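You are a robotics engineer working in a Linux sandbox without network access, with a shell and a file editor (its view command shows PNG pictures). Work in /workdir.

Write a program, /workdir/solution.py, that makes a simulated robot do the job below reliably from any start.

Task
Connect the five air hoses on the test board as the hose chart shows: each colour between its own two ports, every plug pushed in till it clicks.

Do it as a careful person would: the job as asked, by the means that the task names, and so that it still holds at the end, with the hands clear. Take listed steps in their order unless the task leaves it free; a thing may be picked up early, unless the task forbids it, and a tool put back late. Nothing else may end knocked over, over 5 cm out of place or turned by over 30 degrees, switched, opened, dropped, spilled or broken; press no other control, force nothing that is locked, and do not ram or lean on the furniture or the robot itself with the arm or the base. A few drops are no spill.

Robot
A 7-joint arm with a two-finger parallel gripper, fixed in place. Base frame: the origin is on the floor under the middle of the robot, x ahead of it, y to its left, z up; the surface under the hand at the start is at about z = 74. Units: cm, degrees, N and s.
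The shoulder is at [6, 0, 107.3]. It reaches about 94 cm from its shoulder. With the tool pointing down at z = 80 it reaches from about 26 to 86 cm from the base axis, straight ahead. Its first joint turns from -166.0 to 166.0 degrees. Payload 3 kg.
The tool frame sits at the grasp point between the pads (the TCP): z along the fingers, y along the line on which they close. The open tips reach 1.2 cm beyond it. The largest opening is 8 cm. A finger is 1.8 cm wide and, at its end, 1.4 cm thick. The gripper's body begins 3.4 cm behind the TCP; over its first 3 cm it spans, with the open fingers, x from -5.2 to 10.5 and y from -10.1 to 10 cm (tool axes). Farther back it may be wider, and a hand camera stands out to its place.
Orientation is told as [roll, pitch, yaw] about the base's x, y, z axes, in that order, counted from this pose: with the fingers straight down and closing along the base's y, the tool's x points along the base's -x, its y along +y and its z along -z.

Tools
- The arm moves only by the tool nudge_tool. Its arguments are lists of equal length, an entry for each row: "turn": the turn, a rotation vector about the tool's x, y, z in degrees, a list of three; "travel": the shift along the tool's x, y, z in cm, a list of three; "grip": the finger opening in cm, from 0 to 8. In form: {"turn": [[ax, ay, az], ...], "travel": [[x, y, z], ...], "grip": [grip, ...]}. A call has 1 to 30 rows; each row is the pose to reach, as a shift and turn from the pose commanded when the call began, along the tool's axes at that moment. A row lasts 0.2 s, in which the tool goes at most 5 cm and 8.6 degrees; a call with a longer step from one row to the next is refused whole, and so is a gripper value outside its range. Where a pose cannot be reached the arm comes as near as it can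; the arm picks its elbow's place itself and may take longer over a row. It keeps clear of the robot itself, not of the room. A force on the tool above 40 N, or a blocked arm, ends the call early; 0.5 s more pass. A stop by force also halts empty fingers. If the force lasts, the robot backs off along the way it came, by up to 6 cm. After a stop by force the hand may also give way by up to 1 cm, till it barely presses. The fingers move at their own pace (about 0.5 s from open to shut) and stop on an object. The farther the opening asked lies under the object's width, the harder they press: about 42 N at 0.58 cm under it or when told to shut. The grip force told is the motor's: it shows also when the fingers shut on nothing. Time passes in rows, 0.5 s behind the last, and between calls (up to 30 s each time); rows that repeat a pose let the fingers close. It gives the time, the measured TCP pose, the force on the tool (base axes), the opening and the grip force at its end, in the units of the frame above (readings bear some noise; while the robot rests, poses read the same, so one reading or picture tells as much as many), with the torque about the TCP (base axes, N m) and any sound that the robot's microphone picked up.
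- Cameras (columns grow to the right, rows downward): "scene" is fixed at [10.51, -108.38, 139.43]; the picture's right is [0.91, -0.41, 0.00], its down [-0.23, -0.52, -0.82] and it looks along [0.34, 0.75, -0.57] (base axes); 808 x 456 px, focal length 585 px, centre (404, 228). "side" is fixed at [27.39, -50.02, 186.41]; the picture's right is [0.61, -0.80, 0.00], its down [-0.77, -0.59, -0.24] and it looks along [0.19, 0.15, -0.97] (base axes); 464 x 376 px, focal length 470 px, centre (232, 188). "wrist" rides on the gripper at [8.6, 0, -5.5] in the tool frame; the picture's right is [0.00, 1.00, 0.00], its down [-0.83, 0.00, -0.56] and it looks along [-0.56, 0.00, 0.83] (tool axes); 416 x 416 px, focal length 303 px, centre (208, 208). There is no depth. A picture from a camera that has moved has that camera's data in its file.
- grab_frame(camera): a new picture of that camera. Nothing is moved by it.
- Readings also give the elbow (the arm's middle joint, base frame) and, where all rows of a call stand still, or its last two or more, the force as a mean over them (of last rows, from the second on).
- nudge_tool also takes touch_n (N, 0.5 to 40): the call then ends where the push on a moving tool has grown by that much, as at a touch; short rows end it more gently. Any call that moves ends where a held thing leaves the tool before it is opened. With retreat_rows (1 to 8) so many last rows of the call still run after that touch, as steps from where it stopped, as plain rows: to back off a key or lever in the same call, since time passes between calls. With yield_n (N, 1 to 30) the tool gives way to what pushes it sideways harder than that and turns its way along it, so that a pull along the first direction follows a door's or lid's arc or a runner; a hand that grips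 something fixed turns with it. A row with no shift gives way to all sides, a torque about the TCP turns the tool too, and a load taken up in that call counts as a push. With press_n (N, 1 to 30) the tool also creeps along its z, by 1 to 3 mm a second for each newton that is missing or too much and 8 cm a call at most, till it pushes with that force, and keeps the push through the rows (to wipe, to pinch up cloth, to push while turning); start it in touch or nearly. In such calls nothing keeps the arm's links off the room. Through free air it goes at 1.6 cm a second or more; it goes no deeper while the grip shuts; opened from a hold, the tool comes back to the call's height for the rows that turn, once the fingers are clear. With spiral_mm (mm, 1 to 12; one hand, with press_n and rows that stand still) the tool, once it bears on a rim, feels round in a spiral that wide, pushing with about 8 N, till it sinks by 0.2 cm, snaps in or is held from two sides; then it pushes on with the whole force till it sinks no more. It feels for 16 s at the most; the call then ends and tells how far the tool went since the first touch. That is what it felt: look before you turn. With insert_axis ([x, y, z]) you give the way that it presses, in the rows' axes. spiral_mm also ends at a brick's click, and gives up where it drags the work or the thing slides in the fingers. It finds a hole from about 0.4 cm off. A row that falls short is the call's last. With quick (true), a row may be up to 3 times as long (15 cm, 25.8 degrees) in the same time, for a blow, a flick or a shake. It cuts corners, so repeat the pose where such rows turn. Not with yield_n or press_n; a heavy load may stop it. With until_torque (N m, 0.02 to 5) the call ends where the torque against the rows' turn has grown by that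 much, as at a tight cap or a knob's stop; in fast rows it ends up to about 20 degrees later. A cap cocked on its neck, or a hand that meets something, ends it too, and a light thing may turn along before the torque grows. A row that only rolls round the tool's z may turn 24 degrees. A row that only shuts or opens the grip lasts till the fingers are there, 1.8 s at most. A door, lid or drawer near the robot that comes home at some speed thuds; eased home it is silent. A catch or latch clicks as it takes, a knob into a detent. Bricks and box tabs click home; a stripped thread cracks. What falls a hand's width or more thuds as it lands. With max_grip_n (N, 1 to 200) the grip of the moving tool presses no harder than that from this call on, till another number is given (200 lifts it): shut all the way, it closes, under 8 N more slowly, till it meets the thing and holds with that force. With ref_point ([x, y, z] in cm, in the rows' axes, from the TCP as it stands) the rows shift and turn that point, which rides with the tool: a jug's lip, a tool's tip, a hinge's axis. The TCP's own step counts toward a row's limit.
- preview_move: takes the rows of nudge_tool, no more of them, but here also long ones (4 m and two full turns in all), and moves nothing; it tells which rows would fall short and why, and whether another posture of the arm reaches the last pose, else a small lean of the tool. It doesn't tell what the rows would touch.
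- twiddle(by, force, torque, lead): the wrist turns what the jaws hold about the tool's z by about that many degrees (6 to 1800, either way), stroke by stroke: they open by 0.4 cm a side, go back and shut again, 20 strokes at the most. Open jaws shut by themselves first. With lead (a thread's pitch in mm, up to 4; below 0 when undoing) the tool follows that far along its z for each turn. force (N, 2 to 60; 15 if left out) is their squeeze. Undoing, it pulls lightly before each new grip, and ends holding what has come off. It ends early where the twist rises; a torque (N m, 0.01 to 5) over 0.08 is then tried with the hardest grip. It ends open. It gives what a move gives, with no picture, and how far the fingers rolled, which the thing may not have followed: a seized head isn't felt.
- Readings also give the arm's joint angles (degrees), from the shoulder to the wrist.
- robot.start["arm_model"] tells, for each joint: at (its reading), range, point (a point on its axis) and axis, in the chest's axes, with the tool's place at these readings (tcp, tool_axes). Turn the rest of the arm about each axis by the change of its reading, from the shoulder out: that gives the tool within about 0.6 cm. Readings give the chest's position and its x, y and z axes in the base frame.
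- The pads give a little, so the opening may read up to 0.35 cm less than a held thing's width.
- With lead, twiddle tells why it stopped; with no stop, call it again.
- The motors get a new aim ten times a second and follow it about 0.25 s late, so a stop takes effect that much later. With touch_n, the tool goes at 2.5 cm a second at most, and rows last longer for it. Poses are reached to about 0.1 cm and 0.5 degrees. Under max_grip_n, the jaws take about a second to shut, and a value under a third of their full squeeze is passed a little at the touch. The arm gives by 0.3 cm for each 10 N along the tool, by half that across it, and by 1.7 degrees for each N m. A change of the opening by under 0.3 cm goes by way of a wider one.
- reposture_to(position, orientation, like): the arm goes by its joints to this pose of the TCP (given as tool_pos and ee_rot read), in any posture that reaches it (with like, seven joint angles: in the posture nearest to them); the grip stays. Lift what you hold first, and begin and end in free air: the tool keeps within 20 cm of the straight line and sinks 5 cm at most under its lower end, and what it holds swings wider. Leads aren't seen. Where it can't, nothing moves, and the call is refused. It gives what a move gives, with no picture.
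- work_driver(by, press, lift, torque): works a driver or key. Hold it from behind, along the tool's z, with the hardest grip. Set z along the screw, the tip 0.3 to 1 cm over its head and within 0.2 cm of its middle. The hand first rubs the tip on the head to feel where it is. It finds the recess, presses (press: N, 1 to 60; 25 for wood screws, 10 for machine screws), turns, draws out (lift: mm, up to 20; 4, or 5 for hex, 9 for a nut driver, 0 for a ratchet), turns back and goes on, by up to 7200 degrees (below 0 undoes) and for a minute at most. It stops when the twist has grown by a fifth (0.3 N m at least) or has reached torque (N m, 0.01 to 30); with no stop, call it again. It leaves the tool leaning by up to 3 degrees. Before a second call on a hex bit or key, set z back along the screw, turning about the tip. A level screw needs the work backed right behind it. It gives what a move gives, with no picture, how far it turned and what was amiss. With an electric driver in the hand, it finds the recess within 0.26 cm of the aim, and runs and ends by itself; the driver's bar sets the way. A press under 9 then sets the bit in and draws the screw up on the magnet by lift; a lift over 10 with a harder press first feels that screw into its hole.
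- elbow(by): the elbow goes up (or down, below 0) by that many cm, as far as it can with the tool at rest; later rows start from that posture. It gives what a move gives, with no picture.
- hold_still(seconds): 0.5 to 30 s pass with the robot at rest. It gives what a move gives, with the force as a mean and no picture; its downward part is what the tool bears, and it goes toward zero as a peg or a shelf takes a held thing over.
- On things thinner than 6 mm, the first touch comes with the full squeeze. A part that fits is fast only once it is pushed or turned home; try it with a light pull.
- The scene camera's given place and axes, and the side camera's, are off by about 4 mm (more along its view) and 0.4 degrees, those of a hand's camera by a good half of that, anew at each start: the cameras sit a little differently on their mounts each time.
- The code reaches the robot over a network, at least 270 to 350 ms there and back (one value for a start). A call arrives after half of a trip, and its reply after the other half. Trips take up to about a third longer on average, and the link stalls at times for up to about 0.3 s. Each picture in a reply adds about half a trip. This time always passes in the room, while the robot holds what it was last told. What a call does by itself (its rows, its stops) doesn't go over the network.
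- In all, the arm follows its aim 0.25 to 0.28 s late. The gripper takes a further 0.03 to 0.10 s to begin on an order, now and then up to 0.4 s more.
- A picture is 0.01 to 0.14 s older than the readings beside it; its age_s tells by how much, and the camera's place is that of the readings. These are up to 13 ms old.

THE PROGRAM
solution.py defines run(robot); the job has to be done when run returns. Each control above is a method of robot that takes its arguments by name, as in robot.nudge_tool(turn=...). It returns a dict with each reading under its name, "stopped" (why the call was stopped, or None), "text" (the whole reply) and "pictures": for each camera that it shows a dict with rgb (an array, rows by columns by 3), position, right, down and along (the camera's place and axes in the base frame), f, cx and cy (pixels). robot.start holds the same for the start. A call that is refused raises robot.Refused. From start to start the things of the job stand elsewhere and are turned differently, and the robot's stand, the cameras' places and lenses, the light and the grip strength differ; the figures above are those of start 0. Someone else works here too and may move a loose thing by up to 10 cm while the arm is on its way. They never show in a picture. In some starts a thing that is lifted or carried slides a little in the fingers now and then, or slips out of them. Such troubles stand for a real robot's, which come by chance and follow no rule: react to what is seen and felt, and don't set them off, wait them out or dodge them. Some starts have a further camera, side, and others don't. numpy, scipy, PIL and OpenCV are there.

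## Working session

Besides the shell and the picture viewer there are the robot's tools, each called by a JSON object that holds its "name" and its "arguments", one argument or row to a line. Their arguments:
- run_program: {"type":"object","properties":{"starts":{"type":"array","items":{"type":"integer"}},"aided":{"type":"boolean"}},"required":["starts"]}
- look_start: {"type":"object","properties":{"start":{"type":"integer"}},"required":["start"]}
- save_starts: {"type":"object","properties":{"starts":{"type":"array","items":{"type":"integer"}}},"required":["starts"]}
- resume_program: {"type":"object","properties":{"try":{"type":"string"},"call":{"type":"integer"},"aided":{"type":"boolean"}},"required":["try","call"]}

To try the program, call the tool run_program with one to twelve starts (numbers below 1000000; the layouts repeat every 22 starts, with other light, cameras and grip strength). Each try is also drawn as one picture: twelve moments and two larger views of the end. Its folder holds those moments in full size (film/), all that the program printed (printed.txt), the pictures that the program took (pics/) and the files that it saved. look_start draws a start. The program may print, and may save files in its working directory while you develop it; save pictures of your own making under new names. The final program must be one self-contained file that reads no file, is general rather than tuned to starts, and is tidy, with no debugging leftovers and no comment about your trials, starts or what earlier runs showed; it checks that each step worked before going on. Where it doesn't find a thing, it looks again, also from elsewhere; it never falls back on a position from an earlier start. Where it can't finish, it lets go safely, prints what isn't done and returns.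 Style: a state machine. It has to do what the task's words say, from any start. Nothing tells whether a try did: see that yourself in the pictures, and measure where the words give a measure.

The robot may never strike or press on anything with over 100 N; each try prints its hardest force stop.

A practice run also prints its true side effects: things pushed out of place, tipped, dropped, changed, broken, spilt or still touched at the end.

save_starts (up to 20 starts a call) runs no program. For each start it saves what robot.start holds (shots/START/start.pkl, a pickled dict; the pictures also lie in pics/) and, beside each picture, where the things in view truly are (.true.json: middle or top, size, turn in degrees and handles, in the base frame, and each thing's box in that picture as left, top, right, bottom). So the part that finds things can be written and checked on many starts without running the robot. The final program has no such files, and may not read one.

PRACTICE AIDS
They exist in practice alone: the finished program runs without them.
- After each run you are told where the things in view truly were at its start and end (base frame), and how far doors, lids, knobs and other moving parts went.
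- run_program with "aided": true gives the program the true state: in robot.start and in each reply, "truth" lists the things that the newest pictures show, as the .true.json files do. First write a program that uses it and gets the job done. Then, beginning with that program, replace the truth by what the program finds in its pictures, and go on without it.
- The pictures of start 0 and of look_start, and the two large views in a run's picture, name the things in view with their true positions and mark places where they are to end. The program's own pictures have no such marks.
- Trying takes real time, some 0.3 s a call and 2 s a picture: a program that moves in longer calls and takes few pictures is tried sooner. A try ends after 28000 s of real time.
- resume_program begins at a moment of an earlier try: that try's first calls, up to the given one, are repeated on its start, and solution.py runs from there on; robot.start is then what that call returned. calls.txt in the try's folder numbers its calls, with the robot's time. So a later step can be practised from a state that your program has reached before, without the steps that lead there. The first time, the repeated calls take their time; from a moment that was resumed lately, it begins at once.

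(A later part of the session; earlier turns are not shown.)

```bash
cd /workdir/dev; cat p7_job.py | head -520
```

```text
# -------------------------------------------------------- the state machine

ALL_SPOTS = ((6, -30), (24, -28), (20, 4), (27, 34), (9, 36))
FAR_SPOTS = ((-6, 40), (-6, 12), (-6, -18), (-4, -44), (16, -46), (36, -36), (34, 42))
BOARD_EYES = ((0, -34, 40), (20, -18, 42), (20, 22, 42), (2, 38, 40))
SETTLING = 18.0  # seconds till a hanging hose has stopped swinging
TUG = 7.0  # N: a hose that pulls this hard is caught on something


def log(*words, **more):
    pass


class Job:
    """Each state is a method that acts, checks the result and returns the next state."""

    MAX_SETBACKS = 10  # for one port
    MAX_SHIFTS = 8  # of a hose whose plug is out of reach
    MAX_TIDYING = 4  # shifts of a hose that only lies too near another
    MAX_PUSHES = 3  # with one grasp

    def __init__(self, robot):
        self.arm = Arm(robot)
        self.room = Room()
        self.planner = Planner(self.arm, self.room)
        self.white = None  # the plate's colour, once the board is found
        self.step = None
        self.setbacks = Counter()  # by step
        self.shifts = Counter()  # by step
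        self.misses = []  # where grasps have failed
        self.bystanders = {}  # by port, the plugs that lay about before a hose was plugged in there
        self.pops = 0  # of those heard, how many have been looked into
        self.unlatched = []  # the steps whose plugs stand loosely in their ports
        self.in_the_way = None  # the step of a hose that has to be moved off another's plug
        self.approach = None
        self.rests = []  # not empty while a hose is only being moved to a better place
        self.onward = []  # the way on from the grasp
        self.held = None  # the grasp, while the fingers hold something
        self.lifted = False  # whether the held hose hangs free
        self.seat = Seat()

    def run(self):
        state = self.find_board
        while state is not None:
            log("==", state.__name__, self.arm.reply["time"], self.step and self.step.port)
            try:
                state = state()
            except Setback as setback:
                print("%s: %s" % (self.step.port if self.step else "board", setback))
                log("SETBACK", setback, scene=True)
                self.setbacks[self.step] += 1
                state = self.put_aside if self.holding and state != self.put_aside else self.withdraw

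    # ---- moving and looking

    @property
    def seated(self):
        return self.room.standing

    @property
    def holding(self):
        return self.held is not None and (0.08 if self.held.plug.lead else 0.25) < self.arm.width < 2

    @property
    def hooked(self):
        """Whether a hose pulls the raised hand down."""
        force = self.arm.force
        return self.arm.aim.place[2] > 12 and force[2] < -1.0 and np.linalg.norm(force) > 2.0

    def go(self, path, speed, **options):
        """Moves along a path; what the fingers hold has to stay in them."""
        self.arm.go(path, speed, **options)
        if self.held and not self.holding:
            raise Setback("the hose left the fingers")

    def set_down(self, path):
        """Follows a way down to the table, feeling at its end, and notes where the plug lies."""
        self.go(path[:-2], 2.2, rest=1, touch_n=TUG)
        self.arm.follow(path[-2:], 0.5, rest=1, touch_n=4)
        frame, lead = self.arm.aim @ self.held.grip.inverse(), self.held.plug.lead
        ends = [(lead, 0), (lead - HOSE_LENGTH - 2 * FERRULE, 180)]
        for along, turn in ends[:1 if self.planner.tethered(self.step) else 2]:
            place = at_height(frame.apply([along, 0, 0]), LYING_HEIGHT)
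            yaw = wrap(bearing(frame.axes[:, 0]) + turn)
            self.planner.loose.append(Plug(self.step.colour, place, yaw, 0, match=0.8))

    def swing_to(self, postures):
        """Takes the arm through free space to the first of some postures that it can get to."""
        arm, planner = self.arm, self.planner
        for goal in postures[:6]:
            for skipped in (0, 2, 6):  # a route that the arm refuses is not asked for again
                ends = planner.tool_poses(np.array([arm.joints, goal]))
                lowest = min(end.place[2] for end in ends) - 4
                route = next(islice(planner.routes(goal, lowest), skipped, None), None)
                if route is None:
                    break
                log("  swing", arm.joints.round(), np.round(route), arm.reply["time"])
                if all(map(arm.reposture, route)):
                    return True
        return False

    def travel(self, path, postures=None):
        """Brings the hand through free space to a path's start, ready to follow the path."""
        arm, planner, way = self.arm, self.planner, line(self.arm.aim, path[0])
        if (postures is None and planner.room_from_here(path) > 2 * ENOUGH_ROOM
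                and self.room.clearance(way[::2], 8.0, self.room.travel_heights) > 0):
            if arm.follow(way, 3.0 if self.held else 4.2):
                return True
            if arm.reply["stopped"]:
                raise Setback("the arm stopped short: %s" % arm.reply["stopped"])
        return self.swing_to(postures or planner.postures_for(path))

    def look_at(self, target, eye, turn=-105):
        """A picture of a target, with the hand turned so that the arm can hold it."""
        outward = bearing(np.subtract(target, self.planner.shoulder))
        for more in (0, -30, 30, -60, 60, -100, 100):
            pose = looking_pose(eye, target, outward + turn + more)
            if (self.room.clearance([pose], 8.0, self.room.travel_heights) > 0
                    and self.planner.postures_for([pose]) and self.travel([pose])):
                self.arm.rows([pose], 8.0)
                return [self.arm.look()]
        return []

    def look_down(self, spots, target=None):
        """Pictures from over spots, as far as the arm reaches, of those spots or of one target."""
        shoulder, views = self.planner.shoulder, []
        for spot in spots:
            away = spot - shoulder[:2]
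            eye = shoulder[:2] + unit(away) * np.clip(np.linalg.norm(away), 36, 64)
            views += self.look_at((*spot, 0) if target is None else target, (*eye, 47))
        return views

    def sight(self, view=None):
        return Sighting(view or self.arm.look(), self.white, self.arm.width)

    def survey(self, spots):
        """Looks at some spots, beginning with the nearer end of their row."""
        first, last = (np.linalg.norm(self.arm.aim.place[:2] - spots[k]) for k in (0, -1))
        self.take_in(self.look_down(spots if first < last else spots[::-1]))

    def take_in(self, views):
        """Brings the maps and the list of loose plugs up to date."""
        sightings = [Sighting(view, self.white, 8.0) for view in views]
        if not sightings:
            raise Setback("found no place to look from")
        self.room.take_in(sightings)
        for sighting in sightings:
            self.room.blank_out(sighting)
        self.room.note_hoses(sightings)
        found = [settled(plug) for colour in HOSE_COLOURS
                 for plug in find_plugs(sightings, colour, lambda place: place[2] < 9)]
        found = [next((old for old in self.planner.loose if old.exact and old.is_at(plug)), plug)
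                 for plug in found]
        log("  loose", ["%s %s %d %d %.2f" % (p.colour[0], p.place.round(1), p.yaw, p.pitch, p.match) for p in found])
        self.planner.loose = found + [
            plug for plug in self.planner.loose if not stencil_weights(plug, sightings)
            and all(np.linalg.norm(plug.place - other.place) > 1.5 for other in found)]

    def locate(self, rough, sightings):
        """A plug or a piece of hose as close sightings show it; only the last counts if it moved."""
        self.room.note_hoses(sightings[-1:])
        if rough.lead:
            found = [self.room.hose_near(rough) if rough.lying_hose else rough]
        else:
            found = [nearest_plug(rough, sightings, 0.85) if len(sightings) > 1 else None,
                     nearest_plug(rough, sightings[-1:], 0.75)]
        if not any(found):
            raise Setback("the %s is no longer there" % rough)
        plug = replace(found[0], exact=True) if found[0] else found[1]
        self.planner.loose = [plug if other is rough else other for other in self.planner.loose]
        return plug

    def measure_grip(self):
        """Looks where the plug sits between the fingers."""
        if not 0.9 < self.arm.width < 1.7:
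            raise Setback("the fingers do not hold the plug's body")
        view = replace(self.arm.look(), camera=self.held.grip @ CAMERA_IN_TOOL @ self.arm.mount)
        along, tail = plug_in_fingers(view, colour_maps(view, self.white)[self.step.colour])
        log("  held", along and round(along, 2), tail and round(tail, 2), self.arm.width, truth=("held", self.arm.pose @ self.held.grip.inverse(), self.step.colour))
        if along is None or along < -0.5:
            raise Setback("the plug sits badly in the fingers")
        self.seat.along = along
        if self.arm.width < 1.3 and self.seat.tip == 0:  # it has rolled onto its flats, and outward
            self.seat.tip = -0.12
        if tail is not None:
            self.seat.tail = (self.seat.tail + np.clip(0.8 * tail, -0.9, 0.5)) / 2

    # ---- choosing

    def todo(self):
        """The steps that are still to be done, without those of hoses that have been given up."""
        given_up = {step.colour for step in STEPS if self.setbacks[step] >= self.MAX_SETBACKS}
        return [step for step in STEPS
                if step.port not in self.seated and step.colour not in given_up]

    def hangs_from_partner(self, plug):
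        """Whether a loose plug can be the other end of the hose that stands in the partner port."""
        anchor = PORTS[self.step.partner]
        return not any(map(plug.is_at, self.bystanders.get(self.step.partner, ()))) and all(
            np.linalg.norm(piece.place - anchor) < HOSE_LENGTH + 3 - piece.lead
            for piece in [plug] + self.room.trace(plug) if piece.lead < 12)

    def candidates(self):
        """The loose plugs that would do for the present step."""
        step = self.step
        plugs = [plug for plug in self.planner.loose
                 if plug.colour == step.colour and plug.match > 0.75]
        if self.planner.tethered(step):
            def strain(plug):
                away = (plug.place - PORTS[step.partner])[:2]
                return (abs(np.linalg.norm(away) - TRAIL_LENGTH) / 8 + 5 * (1 - plug.match)
                        + abs(wrap(plug.yaw - bearing(away))) / 45 + len(self.room.trace(plug)) / 6)

            return sorted(filter(self.hangs_from_partner, plugs), key=strain)[:1]
        if len(plugs) > 2 and self.setbacks[step] < 2:
            # Of two like hoses, first take the one that lies where loose ends will land.
            sides = [plug.place[1] - 17 * plug.axis[1] for plug in plugs]
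            return [plug for plug, side in zip(plugs, sides) if side > max(sides) - 15]
        return plugs

    def searches(self):
        """Rows of spots at which to look for the plug: where it should be, then everywhere."""
        plugs = self.candidates()
        if plugs:
            ends = [max(plugs, key=lambda plug: side * plug.place[1]).place[:2] for side in (1, -1)]
            yield [ends[0] + [-5, 0], (ends[0] + ends[1]) / 2 + [5, 0], ends[1] + [-5, 0]][
                :2 if len(plugs) == 1 else 3]
        yield ALL_SPOTS
        yield FAR_SPOTS

    def misses_at(self, plug):
        return sum(np.linalg.norm(plug.place - miss) < 2 for miss in self.misses)

    def plan_to_fetch(self, plugs):
        """The best approach to one of some plugs that lets the hand push it into its port."""
        plans = [self.planner.fetch(self.step, plug) for plug in plugs if self.misses_at(plug) < 2]
        return min(filter(None, plans), default=None,
                   key=lambda plan: plan.cost + 8 * self.misses_at(plan.grasp.plug))

    def plan_to_shift(self, plugs, rests):
        """The best approach to a plug or its hose from which it can be laid in a better place."""
        planner = self.planner
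        pieces = plugs + [piece for plug in plugs if not planner.tethered(self.step)
                          for piece in self.room.trace(plug)[:12 if len(plugs) > 1 else None]]
        grasps = [grasp for piece in pieces if self.misses_at(piece) < 3
                  for grasp in planner.grasps_to_shift(piece)[:6]]
        for grasp in grasps:
            grasp.cost += 8 * self.misses_at(grasp.plug)
        grasps.sort(key=lambda grasp: grasp.cost)
        return planner.approach(grasps, lambda grasp: planner.ways_off(self.step, grasp, rests))

    def hose_across(self, grasp):
        """The step of another hose that a grasp would catch too and that can be moved, or None."""
        if grasp.pinches and self.planner.tethered(self.step) and self.step is self.todo()[0]:
            near = self.room.around(grasp.plug.place, 3.0)
            for step in self.todo():
                if (step.colour != self.step.colour and (self.room.hoses[step.colour] & near).any()
                        and self.shifts[step] < self.MAX_TIDYING):
                    return step
        return None

    def choose_grasp(self, plug):
        """A grasp of a plug under the hand, and a way on, that the arm can follow as it stands."""
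        planner, options = self.planner, []
        grasps = planner.grasps_to_shift(plug) if self.rests else planner.grasps_for(self.step, plug)
        for grasp in grasps[:10]:
            if self.arm.aim.distance_to(grasp.hover)[1] > 40 or any(
                    cost < grasp.cost - 9 for cost, _, _ in options):
                continue
            ways = (planner.ways_off(self.step, grasp, self.rests) if self.rests
                    else planner.ways_on(self.step, grasp))
            for rank, way in zip(range(8), ways):
                room = planner.room_from_here(line(grasp.hover, grasp.pose) + way)
                if room > ENOUGH_ROOM / 2:
                    options.append((grasp.cost + rank - min(room, 10), grasp, way))
                if room > 10:
                    break
        if not options:
            raise Setback("cannot get at the %s" % plug)
        return min(options, key=lambda option: option[0])[1:]

    # ---- states

    def find_board(self):
        """Finds the board roughly in the fixed camera, then exactly with the hand's."""
        arm = self.arm
        arm.set_board(Pose(np.zeros(3), np.eye(3)))
        arm.set_board(sight_board(arm.look("scene"))[0])
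        self.room.tall = self.room.within(26, 64, -68, 68)
        self.room.set_standing([])
        arm.follow(self.planner.way_out())
        views = (self.look_at((0, 0, 5), (-2, -2, 37), -165)
                 + self.look_at((0, 8, 5), (-1, 10, 24), -115)
                 + self.look_at((0, -6, 5), (6, -12, 24), -70))
        close, views = len(views), views + self.look_down(ALL_SPOTS)
        board, mount, agreeing = calibrate(views) if views else (None, None, 0)
        log("  calibration", len(views), agreeing, board.place.round(2), mount.place.round(2))
        if agreeing < 15:
            raise Setback("did not find the board's ports")
        arm.set_board(arm.board @ board)
        arm.mount = mount
        views = [replace(view, camera=board.inverse() @ view.camera @ mount) for view in views]
        self.white = plate_white(views)
        self.take_in(views[close:])
        return self.next_step

    def next_step(self):
        """Picks the next plug to be pushed in, or goes on to check the board."""
        if self.white is None:
            return self.find_board if self.setbacks[None] < 3 else self.finish
        if self.todo() and self.arm.pops == self.pops:
            self.step, self.in_the_way = self.in_the_way or self.todo()[0], None
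            return self.find_plug
        self.step, self.pops = None, self.arm.pops
        return self.check_board if self.setbacks[None] < self.MAX_SETBACKS else self.finish

    def find_plug(self):
        """Looks for the plug to be taken next and plans how to get at it."""
        due = self.step is self.todo()[0]  # otherwise its hose is only in the way
        for spots in self.searches():
            self.survey(spots)
            plugs = self.candidates()
            self.approach, self.rests = self.plan_to_fetch(plugs if due else []), []
            patience = self.MAX_TIDYING if self.approach else self.MAX_SHIFTS
            if plugs and self.shifts[self.step] < patience and (
                    not self.approach or self.approach.grasp.pinches):
                rests = self.planner.rests(self.step)
                shift = self.plan_to_shift(plugs, rests)
                if shift and not (self.approach and shift.grasp.pinches):
                    self.approach, self.rests = shift, rests
            log("  plan", [str(plug) for plug in plugs], self.approach and (str(self.approach.grasp.plug), round(self.approach.cost, 1), self.approach.grasp.cost), [str(rest) for rest in self.rests[:1]])
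            if self.approach:
                return self.inspect
            if not due:
                self.shifts[self.step] = max(self.shifts[self.step], self.MAX_TIDYING)
                return self.next_step
        return self.find_hose

    def find_hose(self):
        """Plans to move a plug that the hand cannot get at by taking its hose in the air."""
        step, planner = self.step, self.planner
        if planner.tethered(step) and self.shifts[step] < self.MAX_SHIFTS + 2:
            port = PORTS[step.partner]
            outward = bearing(port - planner.shoulder) + 25 * self.setbacks[step]
            views = self.look_down([(port + 15 * heading(outward + turn))[:2]
                                    for turn in (-135, -45, 45, 135)], port)
            if len(views) > 1:
                self.rests = planner.rests(step)
                pieces = follow_hose(step, [Sighting(view, self.white, 8.0) for view in views])
                log("  arch", [(p.lead, p.place.round(1).tolist(), round(p.yaw), round(p.pitch)) for p in pieces])
                self.approach = self.plan_to_shift(pieces, self.rests)
                if self.approach:
                    return self.inspect
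        self.setbacks[step] += 1
        raise Setback("found no %s plug that the hand can get at" % step.colour)

    def inspect(self):
        """Comes down over the plug and measures it from close by, from two sides."""
        approach, plug, sightings = self.approach, self.approach.grasp.plug, []
        self.misses.append(plug.place)
        if not self.travel(approach.legs[0], [approach.joints]):
            raise Setback("found no way for the arm")
        for leg in approach.legs:
            self.go(leg, 3.5, opening=5.0, rest=2)
            sightings.append(self.sight())
        for _ in range(3):
            plug = self.locate(plug, sightings)
            log("  close", plug.place.round(2), round(plug.yaw, 1), round(plug.pitch, 1), round(plug.match, 2), plug.lead, plug.exact, truth=("plug", plug_pose(plug.place, plug.yaw, plug.pitch), plug.colour))
            approach.grasp, self.onward = self.choose_grasp(plug)
            if plug.exact or self.arm.aim.distance_to(approach.grasp.hover)[0] < 1.0:
                break
            self.go([approach.grasp.hover], 2.0, rest=3)
            sightings = [self.sight()]
        log("  grasp", approach.grasp.cost, approach.grasp.sink, approach.grasp.roll, np.degrees(np.arccos(approach.grasp.grip.axes[0, 2])).round(), approach.grasp.grip.place, approach.grasp.grip.axes[:, 1].round(1), approach.grasp.opening)
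        self.in_the_way = self.hose_across(approach.grasp)
        if self.in_the_way:
            log("  in the way", self.in_the_way.colour)
            self.misses.pop()
            return self.withdraw
        return self.take

    def take(self):
        """Closes the fingers on the plug, or on the hose."""
        arm, grasp = self.arm, self.approach.grasp
        near = grasp.pose.shifted((grasp.hover.place - grasp.pose.place) * 0.4)
        goal = grasp.pose.shifted(-0.12 * UP * grasp.plug.lying_hose)
        self.go(line(arm.aim, grasp.hover, near), 2.0, opening=grasp.opening, rest=2)
        for _ in range(2):
            free = arm.follow([goal], 0.45, rest=1, touch_n=6)
            if not free or arm.pose.distance_to(goal)[0] < 0.25:
                break
        log("  down", round(arm.pose.distance_to(goal)[0], 2), arm.force.round(1))
        if arm.pose.distance_to(goal)[0] > 0.3:
            raise Setback("the fingers met something on their way to the %s" % grasp.plug)
        if arm.force[2] > 1.2:  # the fingertips must not scrape the table
            arm.rows([arm.pose.shifted(0.08 * UP)] * 2)
        arm.set_opening(0.0)
        self.held = replace(grasp, sink=0.0, grip=grasp.frame.inverse()
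                            @ grasp.pose.shifted(UP * grasp.sink / 2))
        self.seat = Seat(0.0, 0.0, -0.25) if grasp.plug.pitch > 8 else Seat(0.0, 0.1, 0.05)
        log("  width", arm.width, arm.reply["grip_force"])
        self.lifted = False
        if not self.holding:
            self.held = None
            raise Setback("the fingers missed the %s" % grasp.plug)
        if not self.rests:
            self.measure_grip()
        return self.carry

    def carry(self):
        """Lifts the plug and brings it over its port, or on toward a better place."""
        step, planner = self.step, self.planner
        if self.rests and planner.tethered(step):
            self.set_down(self.onward)
        else:
            self.go(self.onward[:-1], 2.5, rest=2, touch_n=TUG)
        self.lifted = not planner.tethered(step)
        self.misses.pop()
        planner.loose = [plug for plug in planner.loose if plug is not self.held.plug]
        if self.rests:
            self.shifts[step] += 1
            return self.withdraw if planner.tethered(step) else self.put_aside
        if not planner.tethered(step):
            lay = planner.way_to_lay(step, self.seat.grip(self.held.grip))
            if lay is None or not self.travel(lay[0]):
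                raise Setback("found no way to the port")
            path, rest = lay
            log("  lay", rest, rest.yaw)
            self.arm.wait(SETTLING)
            self.go(path[:-1], 2.2, rest=2)
            self.bystanders[step.port] = planner.loose
            planner.loose = planner.loose + [replace(rest, match=1.0)]
        return self.push

    def put_aside(self):
        """Lays the held hose down: where it can be fetched if it hangs free, else where it lay."""
        step, planner, here = self.step, self.planner, self.arm.aim
        if not self.lifted:
            gone = np.argmin([here.distance_to(pose)[0] for pose in self.onward[:-1]])
            if gone > 1:
                self.set_down(self.onward[gone::-1])
            return self.withdraw
        ways = planner.ways_to_lie(step, self.held, self.rests or planner.rests(step))
        self.go(planner.way_up(CARRY_HEIGHT), 2.5, touch_n=TUG)
        path = next(filter(planner.postures_for, ways), None)
        if not (path and self.travel(path)):
            path = planner.way_to_table()
        if path is None:
            raise Setback("found no place to put the hose down")
        self.arm.wait(SETTLING)
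        self.set_down(path)
        return self.withdraw

    def push(self):
        """Pushes the plug in till it clicks; each miss tells something about its seat."""
        arm, seat, top = self.arm, self.seat, PORTS[self.step.port]
        lean = bearing((arm.aim @ self.held.grip.inverse()).axes[:, 2])
        self.planner.leans[self.step.port] = lean
        tips, tilts, tilt = cycle((0.45, -0.9)), cycle((-0.5, 0.5)), 0.0
        for _ in range(self.MAX_PUSHES):
            self.measure_grip()
            grip = self.planner.grip_at_port(
                self.step, self.held.grip, replace(seat, tail=seat.tail + tilt), lean)
            self.go([plug_pose(top + UP * HOVER, lean, 90) @ grip], 1.0, rest=2)
            down = (-UP @ arm.aim.axes).tolist()
            arm.rows([arm.aim] * 3, press_n=16, spiral_mm=4, insert_axis=down)
            at = (arm.pose @ grip.inverse()).place - top
            aside, across = at @ heading(lean), at @ heading(lean + 90)
            log("  pushed", at.round(2), "aside %.2f tip %.2f tail %.2f" % (aside, seat.tip, seat.tail + tilt), arm.heard("snap"), arm.force.round(1), arm.reply["time"])
            if arm.heard("snap"):
                return self.let_go
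            if at[2] > TIP - 0.25:  # the tip stayed on the rim
                seat.tip += next(tips)
            elif at[2] < SEATED_HEIGHT + 0.08 or np.hypot(aside, 2.6 * across) > 0.62:  # it slid off
                seat.tip += 0.45 * np.sign(aside)
            else:  # it found the hole, but the plug is tilted
                arm.rows([arm.aim] * 8, press_n=21, insert_axis=down)
                log("  again", ((arm.pose @ grip.inverse()).place - top).round(2), arm.heard("snap"), arm.force.round(1), arm.reply["time"])
                if arm.heard("snap"):
                    return self.let_go
                seat.tip -= aside
                tilt = next(tilts) if abs(aside) < 0.2 else 0.0
            self.go([arm.aim.shifted(UP * (HOVER + 1.2 - at[2]))], 1.0, rest=2)
        raise Setback("the plug did not go in")

    def let_go(self):
        """Opens the fingers, draws back and looks whether the plug stands in its port."""
        arm, step = self.arm, self.step
        arm.set_opening(NARROW + 0.3)
        self.held = None
        self.room.set_standing({*self.seated, step.port})
        path = self.planner.way_out()
        arm.follow(path[:5], 2.0, rest=1)
        arm.set_opening(5.0)
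        plug = standing_plug(step, [self.sight()])
        log("  stands", (plug.place - PORTS[step.port]).round(2), round(plug.match, 2), truth=("plug", plug_pose(plug.place, 0, 90), plug.colour))
        if not arm.follow(path[4:] or path, 3.0, rest=2, touch_n=TUG) or self.hooked:
            self.withdraw()
        log("  out", scene=True)
        return self.next_step if plug.match > 0.6 else self.check_board

    def withdraw(self):
        """Lets go and brings the hand up into free space, without any hose on it."""
        arm, planner = self.arm, self.planner
        if self.held is None or arm.width > 0.08:  # fingers that lost a hose must not catch it
            arm.set_opening(np.clip(arm.opening, WIDE, 5.0))
        self.held = None
        for attempt in range(8):
            ways = list(planner.ways_to_unhook()) if self.hooked else []
            if ways:
                log("  unhook", attempt, len(ways), arm.force.round(1), scene=True)
                arm.follow(ways[attempt % len(ways)], 1.5, touch_n=TUG)
            clear = arm.follow(planner.way_out(), 2.5, touch_n=TUG)
            if clear or attempt and self.room.clearance([arm.aim], 8.0) > 0:
                arm.set_opening(8.0)
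            if (clear or attempt > 2) and not self.hooked:
                break
        log("  out", scene=True)
        return self.next_step
```

```bash
cd /workdir/dev; cat p7_job.py | sed -n '520,700p'; cat p6_plan.py
```

```text
    def check_board(self):
        """Looks whether every plug that was pushed in still stands in its port, all the way in."""
        sightings = [self.sight(view) for eye in BOARD_EYES
                     for view in self.look_at((0, 0.2 * eye[1], 6), eye, -60)]
        if not sightings:
            raise Setback("found no place to look from")
        self.unlatched = []
        for step in [step for step in STEPS if step.port in self.seated]:
            match = max(standing_plug(step, [sighting]).match for sighting in sightings)
            height = standing_plug(step, sightings).place[2] - PORTS[step.port][2]
            log("  check", step.port, round(height, 2), round(match, 2))
            if match < 0.45 or abs(height - SEATED_HEIGHT) > BODY_HALF:
                print("%s: the plug is not in its port" % step.port)
                self.setbacks[step] += 1
                self.room.set_standing([port for port in self.seated if port != step.port])
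            elif height > (SEATED_HEIGHT + LOOSE_HEIGHT) / 2:
                print("%s: the plug is not latched" % step.port)
                self.unlatched.append(step)
        for step in self.unlatched:
            if self.setbacks[step] < self.MAX_SETBACKS:
                self.step = step
                self.setbacks[step] += 2
                return self.press_home
        return self.next_step if self.todo() else self.finish

    def press_home(self):
        """Takes hold of a plug that stands loosely in its port and pushes it in again."""
        arm, path = self.arm, self.planner.way_to_press(self.step)
        if path is None or not self.travel(path):
            raise Setback("found no way to the port")
        self.go(path[:-4], 2.5, opening=5.0, rest=1, touch_n=TUG)
        self.go(path[-4:], 1.0, opening=NARROW + 0.3, rest=1, touch_n=TUG)
        arm.set_opening(0.0)
        if not 0.9 < arm.width < 1.7:
            raise Setback("the fingers do not hold the plug's body")
        arm.rows([arm.aim] * 10, press_n=18, insert_axis=(-UP @ arm.aim.axes).tolist())
        log("  pressed", arm.heard("snap"), arm.width, arm.pose.place - path[-1].place)
        return self.let_go

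    def finish(self):
        """Tells how far the job got."""
        missing = [step.port for step in STEPS
                   if step.port not in self.seated or step in self.unlatched]
        print("Not done: no latched plug in " + ", ".join(missing) if missing
              else "All five hoses are connected.")
        return None


def run(robot):
    Job(robot).run()
# ----------------------------------------------------------------- planning

TRAVEL_HEIGHT = 36.0
CARRY_HEIGHT = 43.0  # a hose hangs clear of the board from here
HOVER = TIP + 0.5  # a held plug's middle over its port, before the push
TRAIL_LENGTH = 26.5  # from a port to where the loose end of its hose comes to rest
MAST = np.array([-16.0, 16.0])  # in the base frame: the pole on the robot's stand
WIDE, NARROW = 3.2, 2.3  # openings around a plug
ENOUGH_ROOM, AMPLE_ROOM = 4.0, 14.0  # degrees that each joint keeps from its ends
GRIPS_TO_PUSH = [grip_pose(46, 0.75), grip_pose(42), grip_pose(38, 0.75), grip_pose(46),
                 grip_pose(50), grip_pose(55)]
GRIPS_TO_SHIFT = [grip_pose(45), grip_pose(60), grip_pose(75, 0.9), grip_pose(90, 0.75, 0.0),
                  grip_pose(105, 0.9, 0.0), grip_pose(90, 0.75, 0.0, 180)]
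GRIPS_ON_HOSE = [grip_pose(90, 1.1, 0.0, skew + turn)
                 for skew in (0, -28, 28, -52, 52) for turn in (0, 180)]


def loose_end(colour, port, lean, toward):
    """How the other plug of a hose lies at rest toward a bearing from the port that holds it.

    The hose lies straight opposite the lean with which it was plugged in, and bows elsewhere.
    """
    bow = np.clip(0.52 * wrap(toward + 180 - lean), -42, 42)
    place = PORTS[port] + (TRAIL_LENGTH + 1 - (bow / 16) ** 2) * heading(toward)
    plug = Plug(colour, place, toward + bow, np.clip(30 - abs(bow), 0, 12))
    return replace(plug, place=at_height(place, resting_height(plug)))


def sweep(keys, grip):
    """The tool's way while a held plug goes through keys of x, y, z, yaw, pitch and roll."""
    keys = np.array(keys, float)
    path = [plug_pose(keys[0, :3], *keys[0, 3:]) @ grip]
    for start, end in zip(keys, keys[1:]):
        change = end - start
        count = int(max(np.linalg.norm(change[:3]) / 1.5, np.linalg.norm(change[3:]) / 4)) + 1
        for key in start + np.outer(np.arange(1, count + 1) / count, change):
            path.append(plug_pose(key[:3], *key[3:]) @ grip)
    return path


@dataclass
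class Grasp:
    """A way to hold a plug."""
    plug: Plug
    roll: float
    grip: Pose
    opening: float
    sink: float = 0.0  # how far the hand may press a raised plug down before the fingers shut
    pinches: bool = False  # whether the fingers would catch another hose too
    cost: float = 0.0

    @property
    def key(self):
        return [*self.plug.place, self.plug.yaw, self.plug.pitch, self.roll]

    @property
    def frame(self):
        return plug_pose(self.plug.place, *self.key[3:])

    @property
    def pose(self):
        return (self.frame @ self.grip).shifted(-self.sink * UP)

    @property
    def hover(self):
        """Where the hand takes its last look: straight back from the plug, or straight up."""
        back = self.frame.axes[:, 2] if self.plug.pitch < 45 else -self.pose.axes[:, 2]
        return self.pose.shifted(5.5 * back)


@dataclass
class Approach:
    """The way down to a grasp, as legs that each end in a look, and the posture at its top."""
    grasp: Grasp
    legs: list
    joints: np.ndarray
    cost: float


class ArmPlanner:
    """Finds postures in which the arm can follow the hand, and ways between postures."""

    def __init__(self, arm, room):
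        self.arm, self.room, self.kinematics = arm, room, arm.kinematics

    @property
    def shoulder(self):
        return self.arm.board.inverse().apply(self.kinematics.shoulder)

    def arm_room(self, joints):
        """For rows of postures, the arm's clearance, scaled like a joint's room."""
        bulges = self.kinematics.bulges(joints)
        from_base = np.linalg.norm((bulges[:, 4:] - self.kinematics.shoulder)[..., :2], axis=-1)
        from_mast = np.minimum(bulges[:, :2, 0].mean(1) - MAST[0] - 7,
                               np.linalg.norm(bulges[:, 2:, :2] - MAST, axis=-1).min(1) - 12)
        from_room = self.room.arm_clearance(self.arm.board.inverse().apply(bulges))
        return ENOUGH_ROOM + 3 * np.minimum.reduce([from_room, from_base.min(1) - 17, from_mast])

    def postures(self, pose):
        """Rows of postures that reach a pose with room to spare."""
        joints = self.kinematics.postures(self.arm.board @ pose)
        if not len(joints) or np.linalg.norm((pose.place - self.shoulder)[:2]) < 24:
            return joints[:0]
        return joints[np.minimum(self.kinematics.margin(joints), self.arm_room(joints)) > ENOUGH_ROOM]

    def follow_up(self, path, joints):
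        """For rows of starting postures: the least room along a path, and where each ends."""
        history, room = self.kinematics.track(joints, [self.arm.board @ pose for pose in path])
        clear = self.arm_room(history.reshape(-1, 7)).reshape(len(path), -1).min(0)
        return np.minimum(room, clear), history[-1]

    def effort(self, joints):
        """How awkward rows of postures are, and how far from the present one."""
        return (0.04 * abs(joints[:, 2]) + 0.03 * abs(joints[:, 4])
                + 0.012 * abs(joints - self.arm.joints).sum(1))

    def postures_for(self, path):
        """Postures at a path's start from which the arm can follow it, best first."""
        joints = self.postures(path[-1])
        if not len(joints):
            return []
        room, starts = self.follow_up(path[::-1], joints)
        order = np.argsort(self.effort(starts) - np.minimum(room, 22))
        return [starts[k] for k in order if room[k] > ENOUGH_ROOM]

    def room_from_here(self, path):
        return self.follow_up(line(self.arm.aim, path[0]) + path, self.arm.joints[None])[0][0]

    def tool_poses(self, joints):
        places, axes, _, _ = self.kinematics.chain(joints)
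        to_board = self.arm.board.inverse()
        return [to_board @ Pose(*pose) for pose in zip(places, axes)]

    def swing_is_free(self, joints, lowest):
        """Whether the hand stays over everything, fingers downward, through rows of postures."""
        path = self.tool_poses(joints)
        places, heights = np.array([pose.place for pose in path]), self.room.travel_heights
        rooms = np.array([self.arm_room(joints) - ENOUGH_ROOM + 2,
                          np.linalg.norm((places - self.shoulder)[:, :2], axis=1) - 24])
        return (places[:, 2].min() > lowest and max(pose.axes[2, 2] for pose in path) < 0.1
                and (rooms.min(1) >= np.minimum(rooms[:, 0], 0)).all()
                and self.room.clearance(path, 8.0, heights)
                >= min(self.room.clearance(path[:1], 8.0, heights), 0))

    def short_swings(self, start, end):
        """Postures that cut a swing into parts in which the tool goes fairly straight."""
        places = self.kinematics.chain(np.linspace(start, end, 15))[0]
        bow = np.linalg.norm(places - np.linspace(places[0], places[-1], 15), axis=1).max()
        if bow < 18 and places[:, 2].min() > min(places[0, 2], places[-1, 2]) - 4:
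            return [end]
        middle = (start + end) / 2
        return self.short_swings(start, middle) + self.short_swings(middle, end)

    def routes(self, goal, lowest):
        """Free ways from the present posture to another, as lists of postures."""
        start = self.arm.joints
        detours = np.random.default_rng(0).normal(size=(250, 7)) * [20, 20, 20, 25, 20, 25, 5]
        detours = np.vstack([np.zeros(7), detours[np.argsort(np.linalg.norm(detours, axis=1))]])
        for detour in detours:
            via = (start + goal) / 2 + detour
            joints = np.vstack([np.linspace(start, via, 14), np.linspace(via, goal, 14)])
            if self.kinematics.margin(via) > 2 and self.swing_is_free(joints, lowest):
                yield (self.short_swings(start, via) + self.short_swings(via, goal)
                       if detour.any() else self.short_swings(start, goal))


class Planner(ArmPlanner):
    """Works out ways for the hand that touch nothing and that the arm can follow."""

    def __init__(self, arm, room):
        super().__init__(arm, room)
        self.loose = []  # the loose plugs as last seen
        self.leans = {}  # by port, how the hand leant when it pushed the plug in

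    def grasps(self, plug, grips):
        """The ways to grasp a plug in which the hand touches nothing else, best first."""
        plugs, hoses = self.room.clutter(plug, self.loose)
        heights = np.maximum(self.room.heights, plugs)
        raised = 0.0 if plug.lead else min(plug.place[2] - resting_height(plug), 0.8)
        found = []
        for roll in (0,) if plug.lying_hose else (0, -12, 12, -25, 25, -45, 45):
            for rank, grip in enumerate(grips):
                skewed = abs(grip.axes[1, 1]) < 0.8
                options = []
                for opening, sink in product((WIDE + 1.5, WIDE + 0.7) if skewed else (WIDE, NARROW),
                                             (raised, 0.0) if raised > 0.25 else (0.0,)):
                    grasp = Grasp(plug, roll, grip, opening, sink)
                    if (self.room.clearance([grasp.pose], opening, heights) < 0.08 or
                            self.room.clearance(line(grasp.pose, grasp.hover), opening, heights) < 0):
                        continue
                    tips = np.vstack([grasp.pose.apply(finger_points(gap))
                                      for gap in (1.5, 2.5, opening + 0.3)])
                    grasp.pinches = (tips[:, 2] < self.room.at(hoses, tips)).any()
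                    grasp.cost = (10 * rank / len(grips) + abs(roll) / 4 + 3 * len(options)
                                  + 20 * grasp.pinches + (6 + plug.lead / 3) * (plug.lead > 0))
                    options.append(grasp)
                found += sorted(options, key=lambda grasp: grasp.cost)[:1]
        return sorted(found, key=lambda grasp: grasp.cost)

    def tops_over(self, pose):
        """Poses in the free space over a low one, from which to come down to it."""
        away = (pose.place - self.shoulder)[:2]
        handy = self.shoulder[:2] + unit(away) * np.clip(np.linalg.norm(away), 50, 62)
        upright = pose.righted(0.6).axes
        for place, axes in ((pose.place, pose.axes), (handy, upright), (handy, pose.axes)):
            for height in (26.0, TRAVEL_HEIGHT, TRAVEL_HEIGHT + 6):
                top = Pose(at_height(place, max(height, pose.place[2])), axes)
                if self.room.clearance([top], 8.0, self.room.travel_heights) > 1.5:
                    yield top
                    break

    def ways_down(self, grasp):
        """Ways from free space to a view of a plug from the side, and on to the hover over it."""
        hover, count = grasp.hover, 0
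        outward = hover.axes[:, 1] * np.sign(hover.axes[:, 1] @ at_height(hover.place, 0))
        for side, back, rise in ((6, 5, 3), (-6, 5, 3), (6, 3, 9), (-6, 3, 9), (5, 0, 9),
                                 (-5, 0, 9), (3, 3, 5), (-3, 3, 5), (0, 0, 6)):
            aside = hover.shifted(side * outward + rise * UP - back * heading(grasp.plug.yaw))
            last = line(aside, hover)
            if count < 8 and self.room.clearance(last, 8.0) > 1.0:
                for top in self.tops_over(aside):
                    first = line(top, aside)
                    if self.room.clearance(first[::2], 8.0) > 1.0:
                        count += 1
                        yield first, last

    def ways_up(self, grasp):
        """Ways to lift a free hose by a grasped plug until it hangs."""
        place, (yaw, pitch, roll) = grasp.plug.place, grasp.key[3:]
        inward = unit(at_height([8.0, 0.0] - place[:2], 0))
        back, upright = -heading(yaw), 95 - np.degrees(np.arccos(grasp.grip.axes[0, 2]))
        for drift, steepness in ((back, 1.0), (inward, 1.0), (back, 0.4), (0 * back, 0.6),
                                 (inward, 0.2)):
            keys = [grasp.key, [*(place + UP * 4), yaw, pitch, roll]]
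            for far, height, dip in ((3, 13, 15), (10, 27, 40), (15, CARRY_HEIGHT, 55)):
                keys.append([*at_height(place + far * drift, max(height, place[2] + 4)), yaw,
                             max(min(dip * steepness, upright), pitch), roll])
            path = sweep(keys, grasp.grip)
            if self.room.clearance(path[3:], 1.3) > 0.5:
                yield path

    def leans_at(self, step, grip, leans=()):
        """The leans with which the hand has room to push a plug home and to let go of it."""
        top = PORTS[step.port]
        heights = np.where(self.room.around(top, PORT_RADIUS + 0.2), 0, self.room.heights)
< truncated lines 297-319 >
...      offsets = start[:2] - anchor[:2], end[:2] - anchor[:2]
        (first, last), (far, near) = map(bearing, offsets), map(np.linalg.norm, offsets)
        scale = 1 - grasp.plug.lead / HOSE_LENGTH
        lifted = start + [*(6 * UP - heading(first) * np.clip(far - 22 * scale, 0, 4)), 0, 3, 0]
        before = end + [*(5 * UP - heading(last) * np.clip(near - 22, 0, 4)), 0, 0, 0]
        arcs = [((0.25, 18 * scale, max(summit - 4, lifted[2] - 2)), (0.55, swing * scale, summit),
                 (0.8, (swing * scale + near) / 2, summit - 1))
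                for swing, summit in ((10, 19), (7, 20), (14, 17), (18, 15))]
        if high:
            arcs = [[(share, radius * scale, 10 + rise * scale)
                     for share, radius, rise in ((0.1, 14, 10), (0.5, 4, 17), (0.9, 14, 10))]]
        for arc in arcs:
            keys = [start, lifted]
            for share, radius, height in arc:
                key = start + share * (end - start)
                key[:3] = at_height(anchor + min(radius, max(far, near))
                                    * heading(first + share * (last - first)), height)
                key[4] = start[4] + share ** 0.6 * (end[4] - start[4])
                keys.append(key)
            path = sweep(keys + [before, end], grasp.grip)
            if self.room.clearance(path[4:-3], 1.3) > 0.3:
                return path
        return None

    def ways_across(self, step, grasp):
        """Ways to bring the loose end of a hose, whose other end is plugged in, over its port."""
        top = PORTS[step.port]
        for lean in self.leans_at(step, grasp.grip):
            before = [*(top + 2.5 * heading(lean) + UP * (HOVER + 1.5)), lean, 90, 0]
            path = self.way_round(step, grasp, before)
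            if path:
                over = [*(top + UP * (HOVER + 1.0)), lean, 90, 0]
                yield path + sweep([before, over, [*(top + UP * HOVER), lean, 90, 0]], grasp.grip)

    def approach(self, grasps, ways_on):
        """The best approach to one of some grasps, of those after which the arm can go on."""
        best = None
        for grasp in grasps:
            if best and best.cost < grasp.cost - AMPLE_ROOM + 8:
                break
            joints = self.postures(grasp.pose)
            merit = np.full(len(joints), -np.inf)
            for rank, way in zip(range(6 if len(joints) else 0), ways_on(grasp)):
                room = np.minimum(self.follow_up(way, joints)[0], AMPLE_ROOM)
                merit = np.maximum(merit, np.where(room > ENOUGH_ROOM, room - rank, -np.inf))
                if merit.max() >= AMPLE_ROOM - rank - 1:
                    break
            joints, merit = joints[np.isfinite(merit)], merit[np.isfinite(merit)]
            for rank, legs in enumerate(self.ways_down(grasp) if len(joints) else ()):
                way = line(grasp.pose, grasp.hover) + legs[1][::-1] + legs[0][::-1]
                room, tops = self.follow_up(way, joints)
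                room_down, ends = self.follow_up(way[::-1], tops)
                room = np.minimum.reduce([room, room_down, 24 - abs(ends - joints).max(1)])
                costs = grasp.cost + rank / 2 + self.effort(tops) / 2 - np.minimum(merit, room)
                k = np.where(room > ENOUGH_ROOM, costs, np.inf).argmin()
                if room[k] > ENOUGH_ROOM and (best is None or costs[k] < best.cost):
                    best = Approach(grasp, legs, tops[k], costs[k])
                if room[k] >= merit.max() - 2:
                    break
        return best

    def grasps_for(self, step, plug):
        """The grasps of a plug with which it can be pushed into a step's port."""
        grips = [grip for grip in GRIPS_TO_PUSH
                 if next(self.leans_at(step, grip), None) in step.leans]
        return self.grasps(plug, grips or GRIPS_TO_PUSH[:3])

    def tethered(self, step):
        return step.partner in self.room.standing

    def ways_on(self, step, grasp):
        return self.ways_across(step, grasp) if self.tethered(step) else self.ways_up(grasp)

    def fetch(self, step, plug):
        """The best approach to a plug that is to go into a step's port, or None."""
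        return self.approach(self.grasps_for(step, plug)[:8],
                             lambda grasp: self.ways_on(step, grasp))

    def risk(self, step, rest):
        """How likely the second plug of a hose is out of reach if it lands about a rest."""
        top, standing = PORTS[step.partner], self.room.standing
        self.room.set_standing({*standing, step.partner})
        away = rest.place - top
        landings = [replace(rest, place=top + spin(2, swing) @ away, yaw=rest.yaw + turn)
                    for swing, turn in ((0, 0), (-7, -7), (7, 7), (0, -12), (0, 12))]
        plans = [self.fetch(step, landing) for landing in landings]
        self.room.set_standing(standing)
        return np.average([0.4 * ramp(plan.cost, 0, 10) if plan else 1.0 for plan in plans],
                          weights=(2, 1, 1, 1, 1))

    def crowd(self, rest):
        """How much lies around a place where a plug is to come to rest."""
        plugs, hoses = self.room.clutter(rest, self.loose)
        heights = np.maximum(plugs, 0.25 * (hoses > 0))
        crowd = sum(heights[self.room.around(rest.place, radius)].max() for radius in (2, 3.5, 5))
        for other in self.loose:
            if other.colour != rest.colour and other.colour in self.room.hanging:
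                one, two = (plug.place - np.outer(range(0, 12, 2), heading(plug.yaw))
                            for plug in (rest, other))
                crowd += 4 * ramp(np.linalg.norm(one[:, None] - two, axis=-1).min(), 8, 1)
        return crowd

    def lays(self, step, grip, trail):
        """Ways down to a port on which the hanging end of the hose lands toward a bearing."""
        top = PORTS[step.port]
        for lean in self.leans_at(step, grip):
            roll = wrap(trail + 180 - lean)
            for far, pitch in ((22, 60), (18, 60), (18, 72), (14, 72)):
                touch = top + (far + 8) * heading(trail)
                if abs(roll) > 95 or self.room.tall[self.room.around(touch, 3)].any():
                    continue
                keys = [[*at_height(top + away * heading(trail), height), trail + 180, dip, roll]
                        for away, height, dip in (
                            (far, CARRY_HEIGHT, pitch), (far, 28, pitch), (9, 17, 80),
                            (0, top[2] + HOVER + 3, 90), (0, top[2] + HOVER, 90))]
                path = sweep(keys, grip)
                if self.room.clearance(path[:-3], 1.3) > 0.3:
                    yield path, loose_end(step.colour, step.port, lean, trail - 0.25 * roll)

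    def way_to_lay(self, step, grip):
        """The way down to a port after which the hose's loose end can best be picked up.

        Returns the way and the loose plug as it should come to rest, or None.
        """
        options = []
        for rank, trail in enumerate(step.trails or (-100, -65, 50, 25)):
            for path, rest in self.lays(step, grip, trail):
                if self.postures_for(path):
                    options.append((rank + 3 * self.crowd(rest), path, rest))
                    break
        second = next(other for other in STEPS if other.port == step.partner)
        best, least = None, np.inf
        for cost, path, rest in sorted(options, key=lambda option: option[0]):
            if cost < least:
                cost += 18 * self.risk(second, rest)
            if cost < least:
                best, least = (path, rest), cost
        return best

    def rests(self, step):
        """Places on the table from which a plug can be fetched for a step, best first."""
        if self.tethered(step):
            bearings = ((45, 30, 60, 22, 12, 75, 3) if PORTS[step.partner][1] > 3
                        else (-95, -80, -110, -65, -50, -30, -10))
            rests = [loose_end(step.colour, step.partner, self.leans[step.partner], toward)
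                     for toward in bearings]
            risks = [self.risk(step, rest) for rest in rests]
        else:
            rests = [Plug(step.colour, at_height((x, 40), LYING_HEIGHT), yaw, 0)
                     for x, yaw in ((12, 100), (15, 95), (9, 105), (18, 90), (21, 85))]
            risks = [np.average([not self.fetch(step, replace(rest, yaw=rest.yaw + turn))
                                 for turn in (0, -20, 20)], weights=(2, 1, 1)) for rest in rests]
        costs = {rank: rank + 3 * self.crowd(rests[rank]) + 24 * risk
                 for rank, risk in enumerate(risks) if risk < 0.7}
        return [rests[rank] for rank in sorted(costs, key=costs.get)] or rests

    def heights_around(self, step, place):
        """The heights of all things, with the loose plugs but the one at a place."""
        plugs, _ = self.room.clutter(Plug(step.colour, place, 0, 0), self.loose)
        return np.maximum(self.room.heights, plugs)

    def ways_aside(self, step, grasp, rests):
        """Ways to bring the loose end of a hose that is plugged in to one of the rests."""
        heights, lead = self.heights_around(step, grasp.plug.place), grasp.plug.lead
        anchor = PORTS[step.partner]
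        far = [rest for rest in rests[:2]
               if abs(wrap(bearing(grasp.plug.place - anchor) - bearing(rest.place - anchor))) > 50]
        for rest, high in [(rest, True) for rest in far] + [(rest, False) for rest in rests]:
            place = rest.place + (0.5 + 0.35 * lead) * UP - 0.85 * lead * heading(rest.yaw)
            path = self.way_round(step, grasp, [*place, rest.yaw, 5 + min(lead, 10), 0], high)
            if path and self.room.clearance(path[-1:], WIDE, heights) > 0:
                yield path

    def ways_to_lie(self, step, grasp, rests):
        """Ways to put a hanging hose down, so that one of its plugs comes to one of the rests."""
        heights, lead = self.heights_around(step, grasp.plug.place), grasp.plug.lead
        ends = (0, lead), (180, HOSE_LENGTH + 2 * FERRULE - lead)
        for rest, (turn, near) in product(rests, ends):
            if near <= 22:
                keys = [[*at_height(rest.place + along * heading(rest.yaw), height),
                         rest.yaw + turn, 0, 0]
                        for along, height in ((-24, CARRY_HEIGHT), (-24, 26 - near / 3),
                                              (1 - 0.6 * near, 7), (-near, 1.2))]
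                path = sweep(keys, grasp.grip)
                if self.room.clearance(path, WIDE, heights) > 0.3:
                    yield path

    def way_to_table(self):
        """The shortest way on which the hand, turned as it is, gets down to the bare table."""
        here = self.arm.aim
        spots = sorted(product((14, 18, 22), range(-32, 37, 8)),
                       key=lambda spot: np.linalg.norm(here.place[:2] - spot))
        for spot in spots:
            over = Pose(at_height(spot, here.place[2] + 3), here.axes)
            low = over.shifted(UP * (0.5 - self.room.clearance([over], WIDE)))
            path = line(here, over, low)
            if (low.place[2] < 4 and self.room.clearance(path[2:], WIDE) > 0
                    and self.room_from_here(path) > 1):
                return path
        return None

    def ways_off(self, step, grasp, rests):
        """Ways on from a grasp that only serves to move the hose to a better place."""
        if self.tethered(step):
            return self.ways_aside(step, grasp, rests)
        ways = self.ways_to_lie(step, grasp, rests)
        return self.ways_up(grasp) if any(map(self.postures_for, ways)) else ()

    def grasps_to_shift(self, plug):
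        if plug.lead and not plug.lying_hose:
            return self.grasps(plug, [grip_pose(np.clip(steep - plug.pitch, 40, 140), 0.2, 0.0, turn)
                                      for steep in (100, 75, 125) for turn in (0, 180)])
        return self.grasps(plug, GRIPS_ON_HOSE if plug.lead else GRIPS_TO_SHIFT)

    def way_up(self, height):
        """From where the hand is up to a height, as straight as the arm can follow."""
        here = self.arm.aim
        lifted = here.shifted(UP * np.clip(height - here.place[2], 0, 8))
        ways = [line(here, lifted, Pose(at_height(top.place, max(height, here.place[2])), top.axes))
                for top in self.tops_over(lifted)] or [line(here, lifted)]
        return max(ways, key=lambda way: min(self.room_from_here(way), ENOUGH_ROOM))

    def ways_out(self, pose):
        """Ways from between the ports back along the fingers, then up into free space."""
        for back, rise, share in ((11, 3, 0), (8, 5, 0), (6, 3, 0), (8, 3, 0.3), (6, 2, 0.5),
                                  (4, 1, 0), (4, 2, 0.5), (2.5, 2, 0.5), (0, 3, 0)):
            clear = pose.righted(share).shifted(-back * pose.axes[:, 2] + rise * UP)
            for top in self.tops_over(clear):
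                path = line(pose, clear, top)
                if self.room.clearance(path[3:], NARROW + 0.3) > 0.3:
                    yield path

    def way_out(self):
        """The way into free space that the arm can best follow as it stands."""
        here, options = self.arm.aim, []
        if here.place[2] > 24 and self.room.clearance([here], 8.0, self.room.travel_heights) > 1:
            return [here, here]
        for path in self.ways_out(here):
            room = self.room_from_here(path)
            if room > ENOUGH_ROOM:
                return path
            options.append((room, -len(options), path))
        return max(options)[2] if options else line(here, here.shifted(UP * 25))

    def ways_to_unhook(self):
        """Short ways on which a hose that pulls at the hand goes slack and may slide off it."""
        here, pull = self.arm.aim, unit(self.arm.force)
        slack = here.shifted(3 * pull)
        back = bearing(np.cross(here.axes[:, 1], UP))
        back += 180 * (heading(back) @ here.axes[:, 2] > 0)
        first = bearing(pull + 0.4 * heading(back))
        for yaw in (first, back, back + 90, back - 90, back + 180):
            paths = (line(here, slack, slack.righted(share).shifted(far * heading(yaw)))
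                     for far, share in ((7, 0.5), (5, 1.0), (3, 1.0)))
            yield from islice((path for path in paths if self.room.clearance(path, 8.0) > 0
                               and self.room_from_here(path) > 1), 1)

    def way_to_press(self, step):
        """The way down to a plug that stands loosely in its port, or None."""
        standing, middle = self.room.standing, PORTS[step.port] + UP * LOOSE_HEIGHT
        self.room.set_standing([port for port in standing if port != step.port])
        ways = (path[::-1] for grip in GRIPS_TO_PUSH for lean in self.leans_at(step, grip)
                for path in islice(self.ways_out(plug_pose(middle, lean, 90) @ grip), 4))
        way = next(filter(self.postures_for, ways), None)
        self.room.set_standing(standing)
        return way
```

```bash
cd /workdir/dev; export OMP_NUM_THREADS=1; cat snap.py; cat lg.py | head -40; python lg.py 42 1219 0 140 -s | cut -c1-220 | head -90
```

```text
"""snapshots of a Job at each state; load(run,start,call) gives the Job as it was at the last state begun at or before that call"""
import pickle,zlib,glob,copy,numpy as np
MAPS=('bare','covered','tall','supply','hoses','ceiling','standing')
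def dump(job,n,name,f):
    a=job.arm; slim=lambda r:{k:v for k,v in r.items() if k!='pictures'}
    d=dict(job={k:v for k,v in vars(job).items() if k not in('arm','room','planner')},room={k:getattr(job.room,k) for k in MAPS},loose=job.planner.loose,leans=job.planner.leans,
      arm=dict(reply=slim(a.reply),board=a.board,mount=a.mount,opening=a.opening,aim=a.aim,pops=a.pops),start=slim(a.robot.start))
    pickle.dump((n,name,zlib.compress(pickle.dumps(d),1)),f); f.flush()
class Fake:
    def __init__(s,start): s.start=start
def load(run,start,call,state=None):
    import main
    f=open(glob.glob('/workdir/runs/%03d_start%d/snap.pkl'%(run,start))[0],'rb'); best=None
    while True:
        try: n,name,z=pickle.load(f)
        except EOFError: break
        if n<=call and (state is None or name==state): best=n,name,z
    d=pickle.loads(zlib.decompress(best[2])); J=main.Job(Fake(d['start'])); vars(J).update(d['job']); vars(J.arm).update(d['arm']); vars(J.room).update(d['room'])
    if J.step: J.step=next(s for s in main.STEPS if s.port==J.step.port)
    J.room.set_standing(J.room.standing); J.planner.loose=d['loose']; J.planner.leans=d.get('leans',{'PUSHER IN':65,'LIFT UP':70,'LIFT P':-95,'PUSHER OUT':55,'AIR 1':-60}); J.at=best[:2]; return J
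"""lg.py run start [first last] [-a]: compact log"""
import sys,re,glob
a=[x for x in sys.argv[1:] if x[0]!='-']; f=glob.glob('/workdir/runs/%03d_start%s/log.txt'%(int(a[0]),a[1]))[0]
lo,hi=(int(a[2]),int(a[3])) if len(a)>2 else (0,1e9); n=0; prev=None
for l in open(f):
    l=l.rstrip(); g=re.match(r'\s*\[(\d+)',l); n=int(g[1]) if g else n
    l=re.sub(r"'stops so far[^']*',? ?|'the tool went[^']*',? ?|np.float64|plug at | \(the readings.*|truth in its frame ","",l); l=re.sub(r'(\.\d\d)\d+',r'\1',l); l=re.sub(r' +',' ',l)
    l=re.sub(r"'hardest press[^']*',? ?","",l)
    if not lo<=n<=hi or l.endswith('[]') and 'plan' not in l or l==prev: continue
    if '-a' not in sys.argv and re.search(r'swing|== | out$|loose|^ \[ ?-?\d+\. |it sank|heard: snap|down 0.[01]|width 1.[234]',l): continue
    if '-s' in sys.argv and not re.search('SETBACK|REFUSED|heard|lean|stopped|Traceback|Error|check|calib|plan',l): continue
    prev=l; print(l[:190])
[26] calibration 8 42 [-0.25 2.52 -0. ] [ 0.02 -0.02 -0.05]
[35] plan ['yellow [14.6 5.5 0.6]', 'yellow [13.3 40. 0.6]'] ('yellow [13.3 40. 0.6]', (-7.6), (1.66)) []
[71] plan ['green [23.3 -4.3 0.6]', 'green [27.2 30. 0.6]'] None []
[86] plan ['green [27.2 30. 0.6]', 'green [23.3 -4.4 0.6]'] None []
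[108] plan ['green [27.2 30. 0.6]', 'green [23.3 -4.3 0.6]'] None []
[109] SETBACK found no green plug that the hand can get at
[122] plan ['green [23.3 -4.4 0.6]', 'green [27.2 30. 0.6]'] None []
[137] plan ['green [27.2 30. 0.6]', 'green [23.3 -4.4 0.6]'] None []
```

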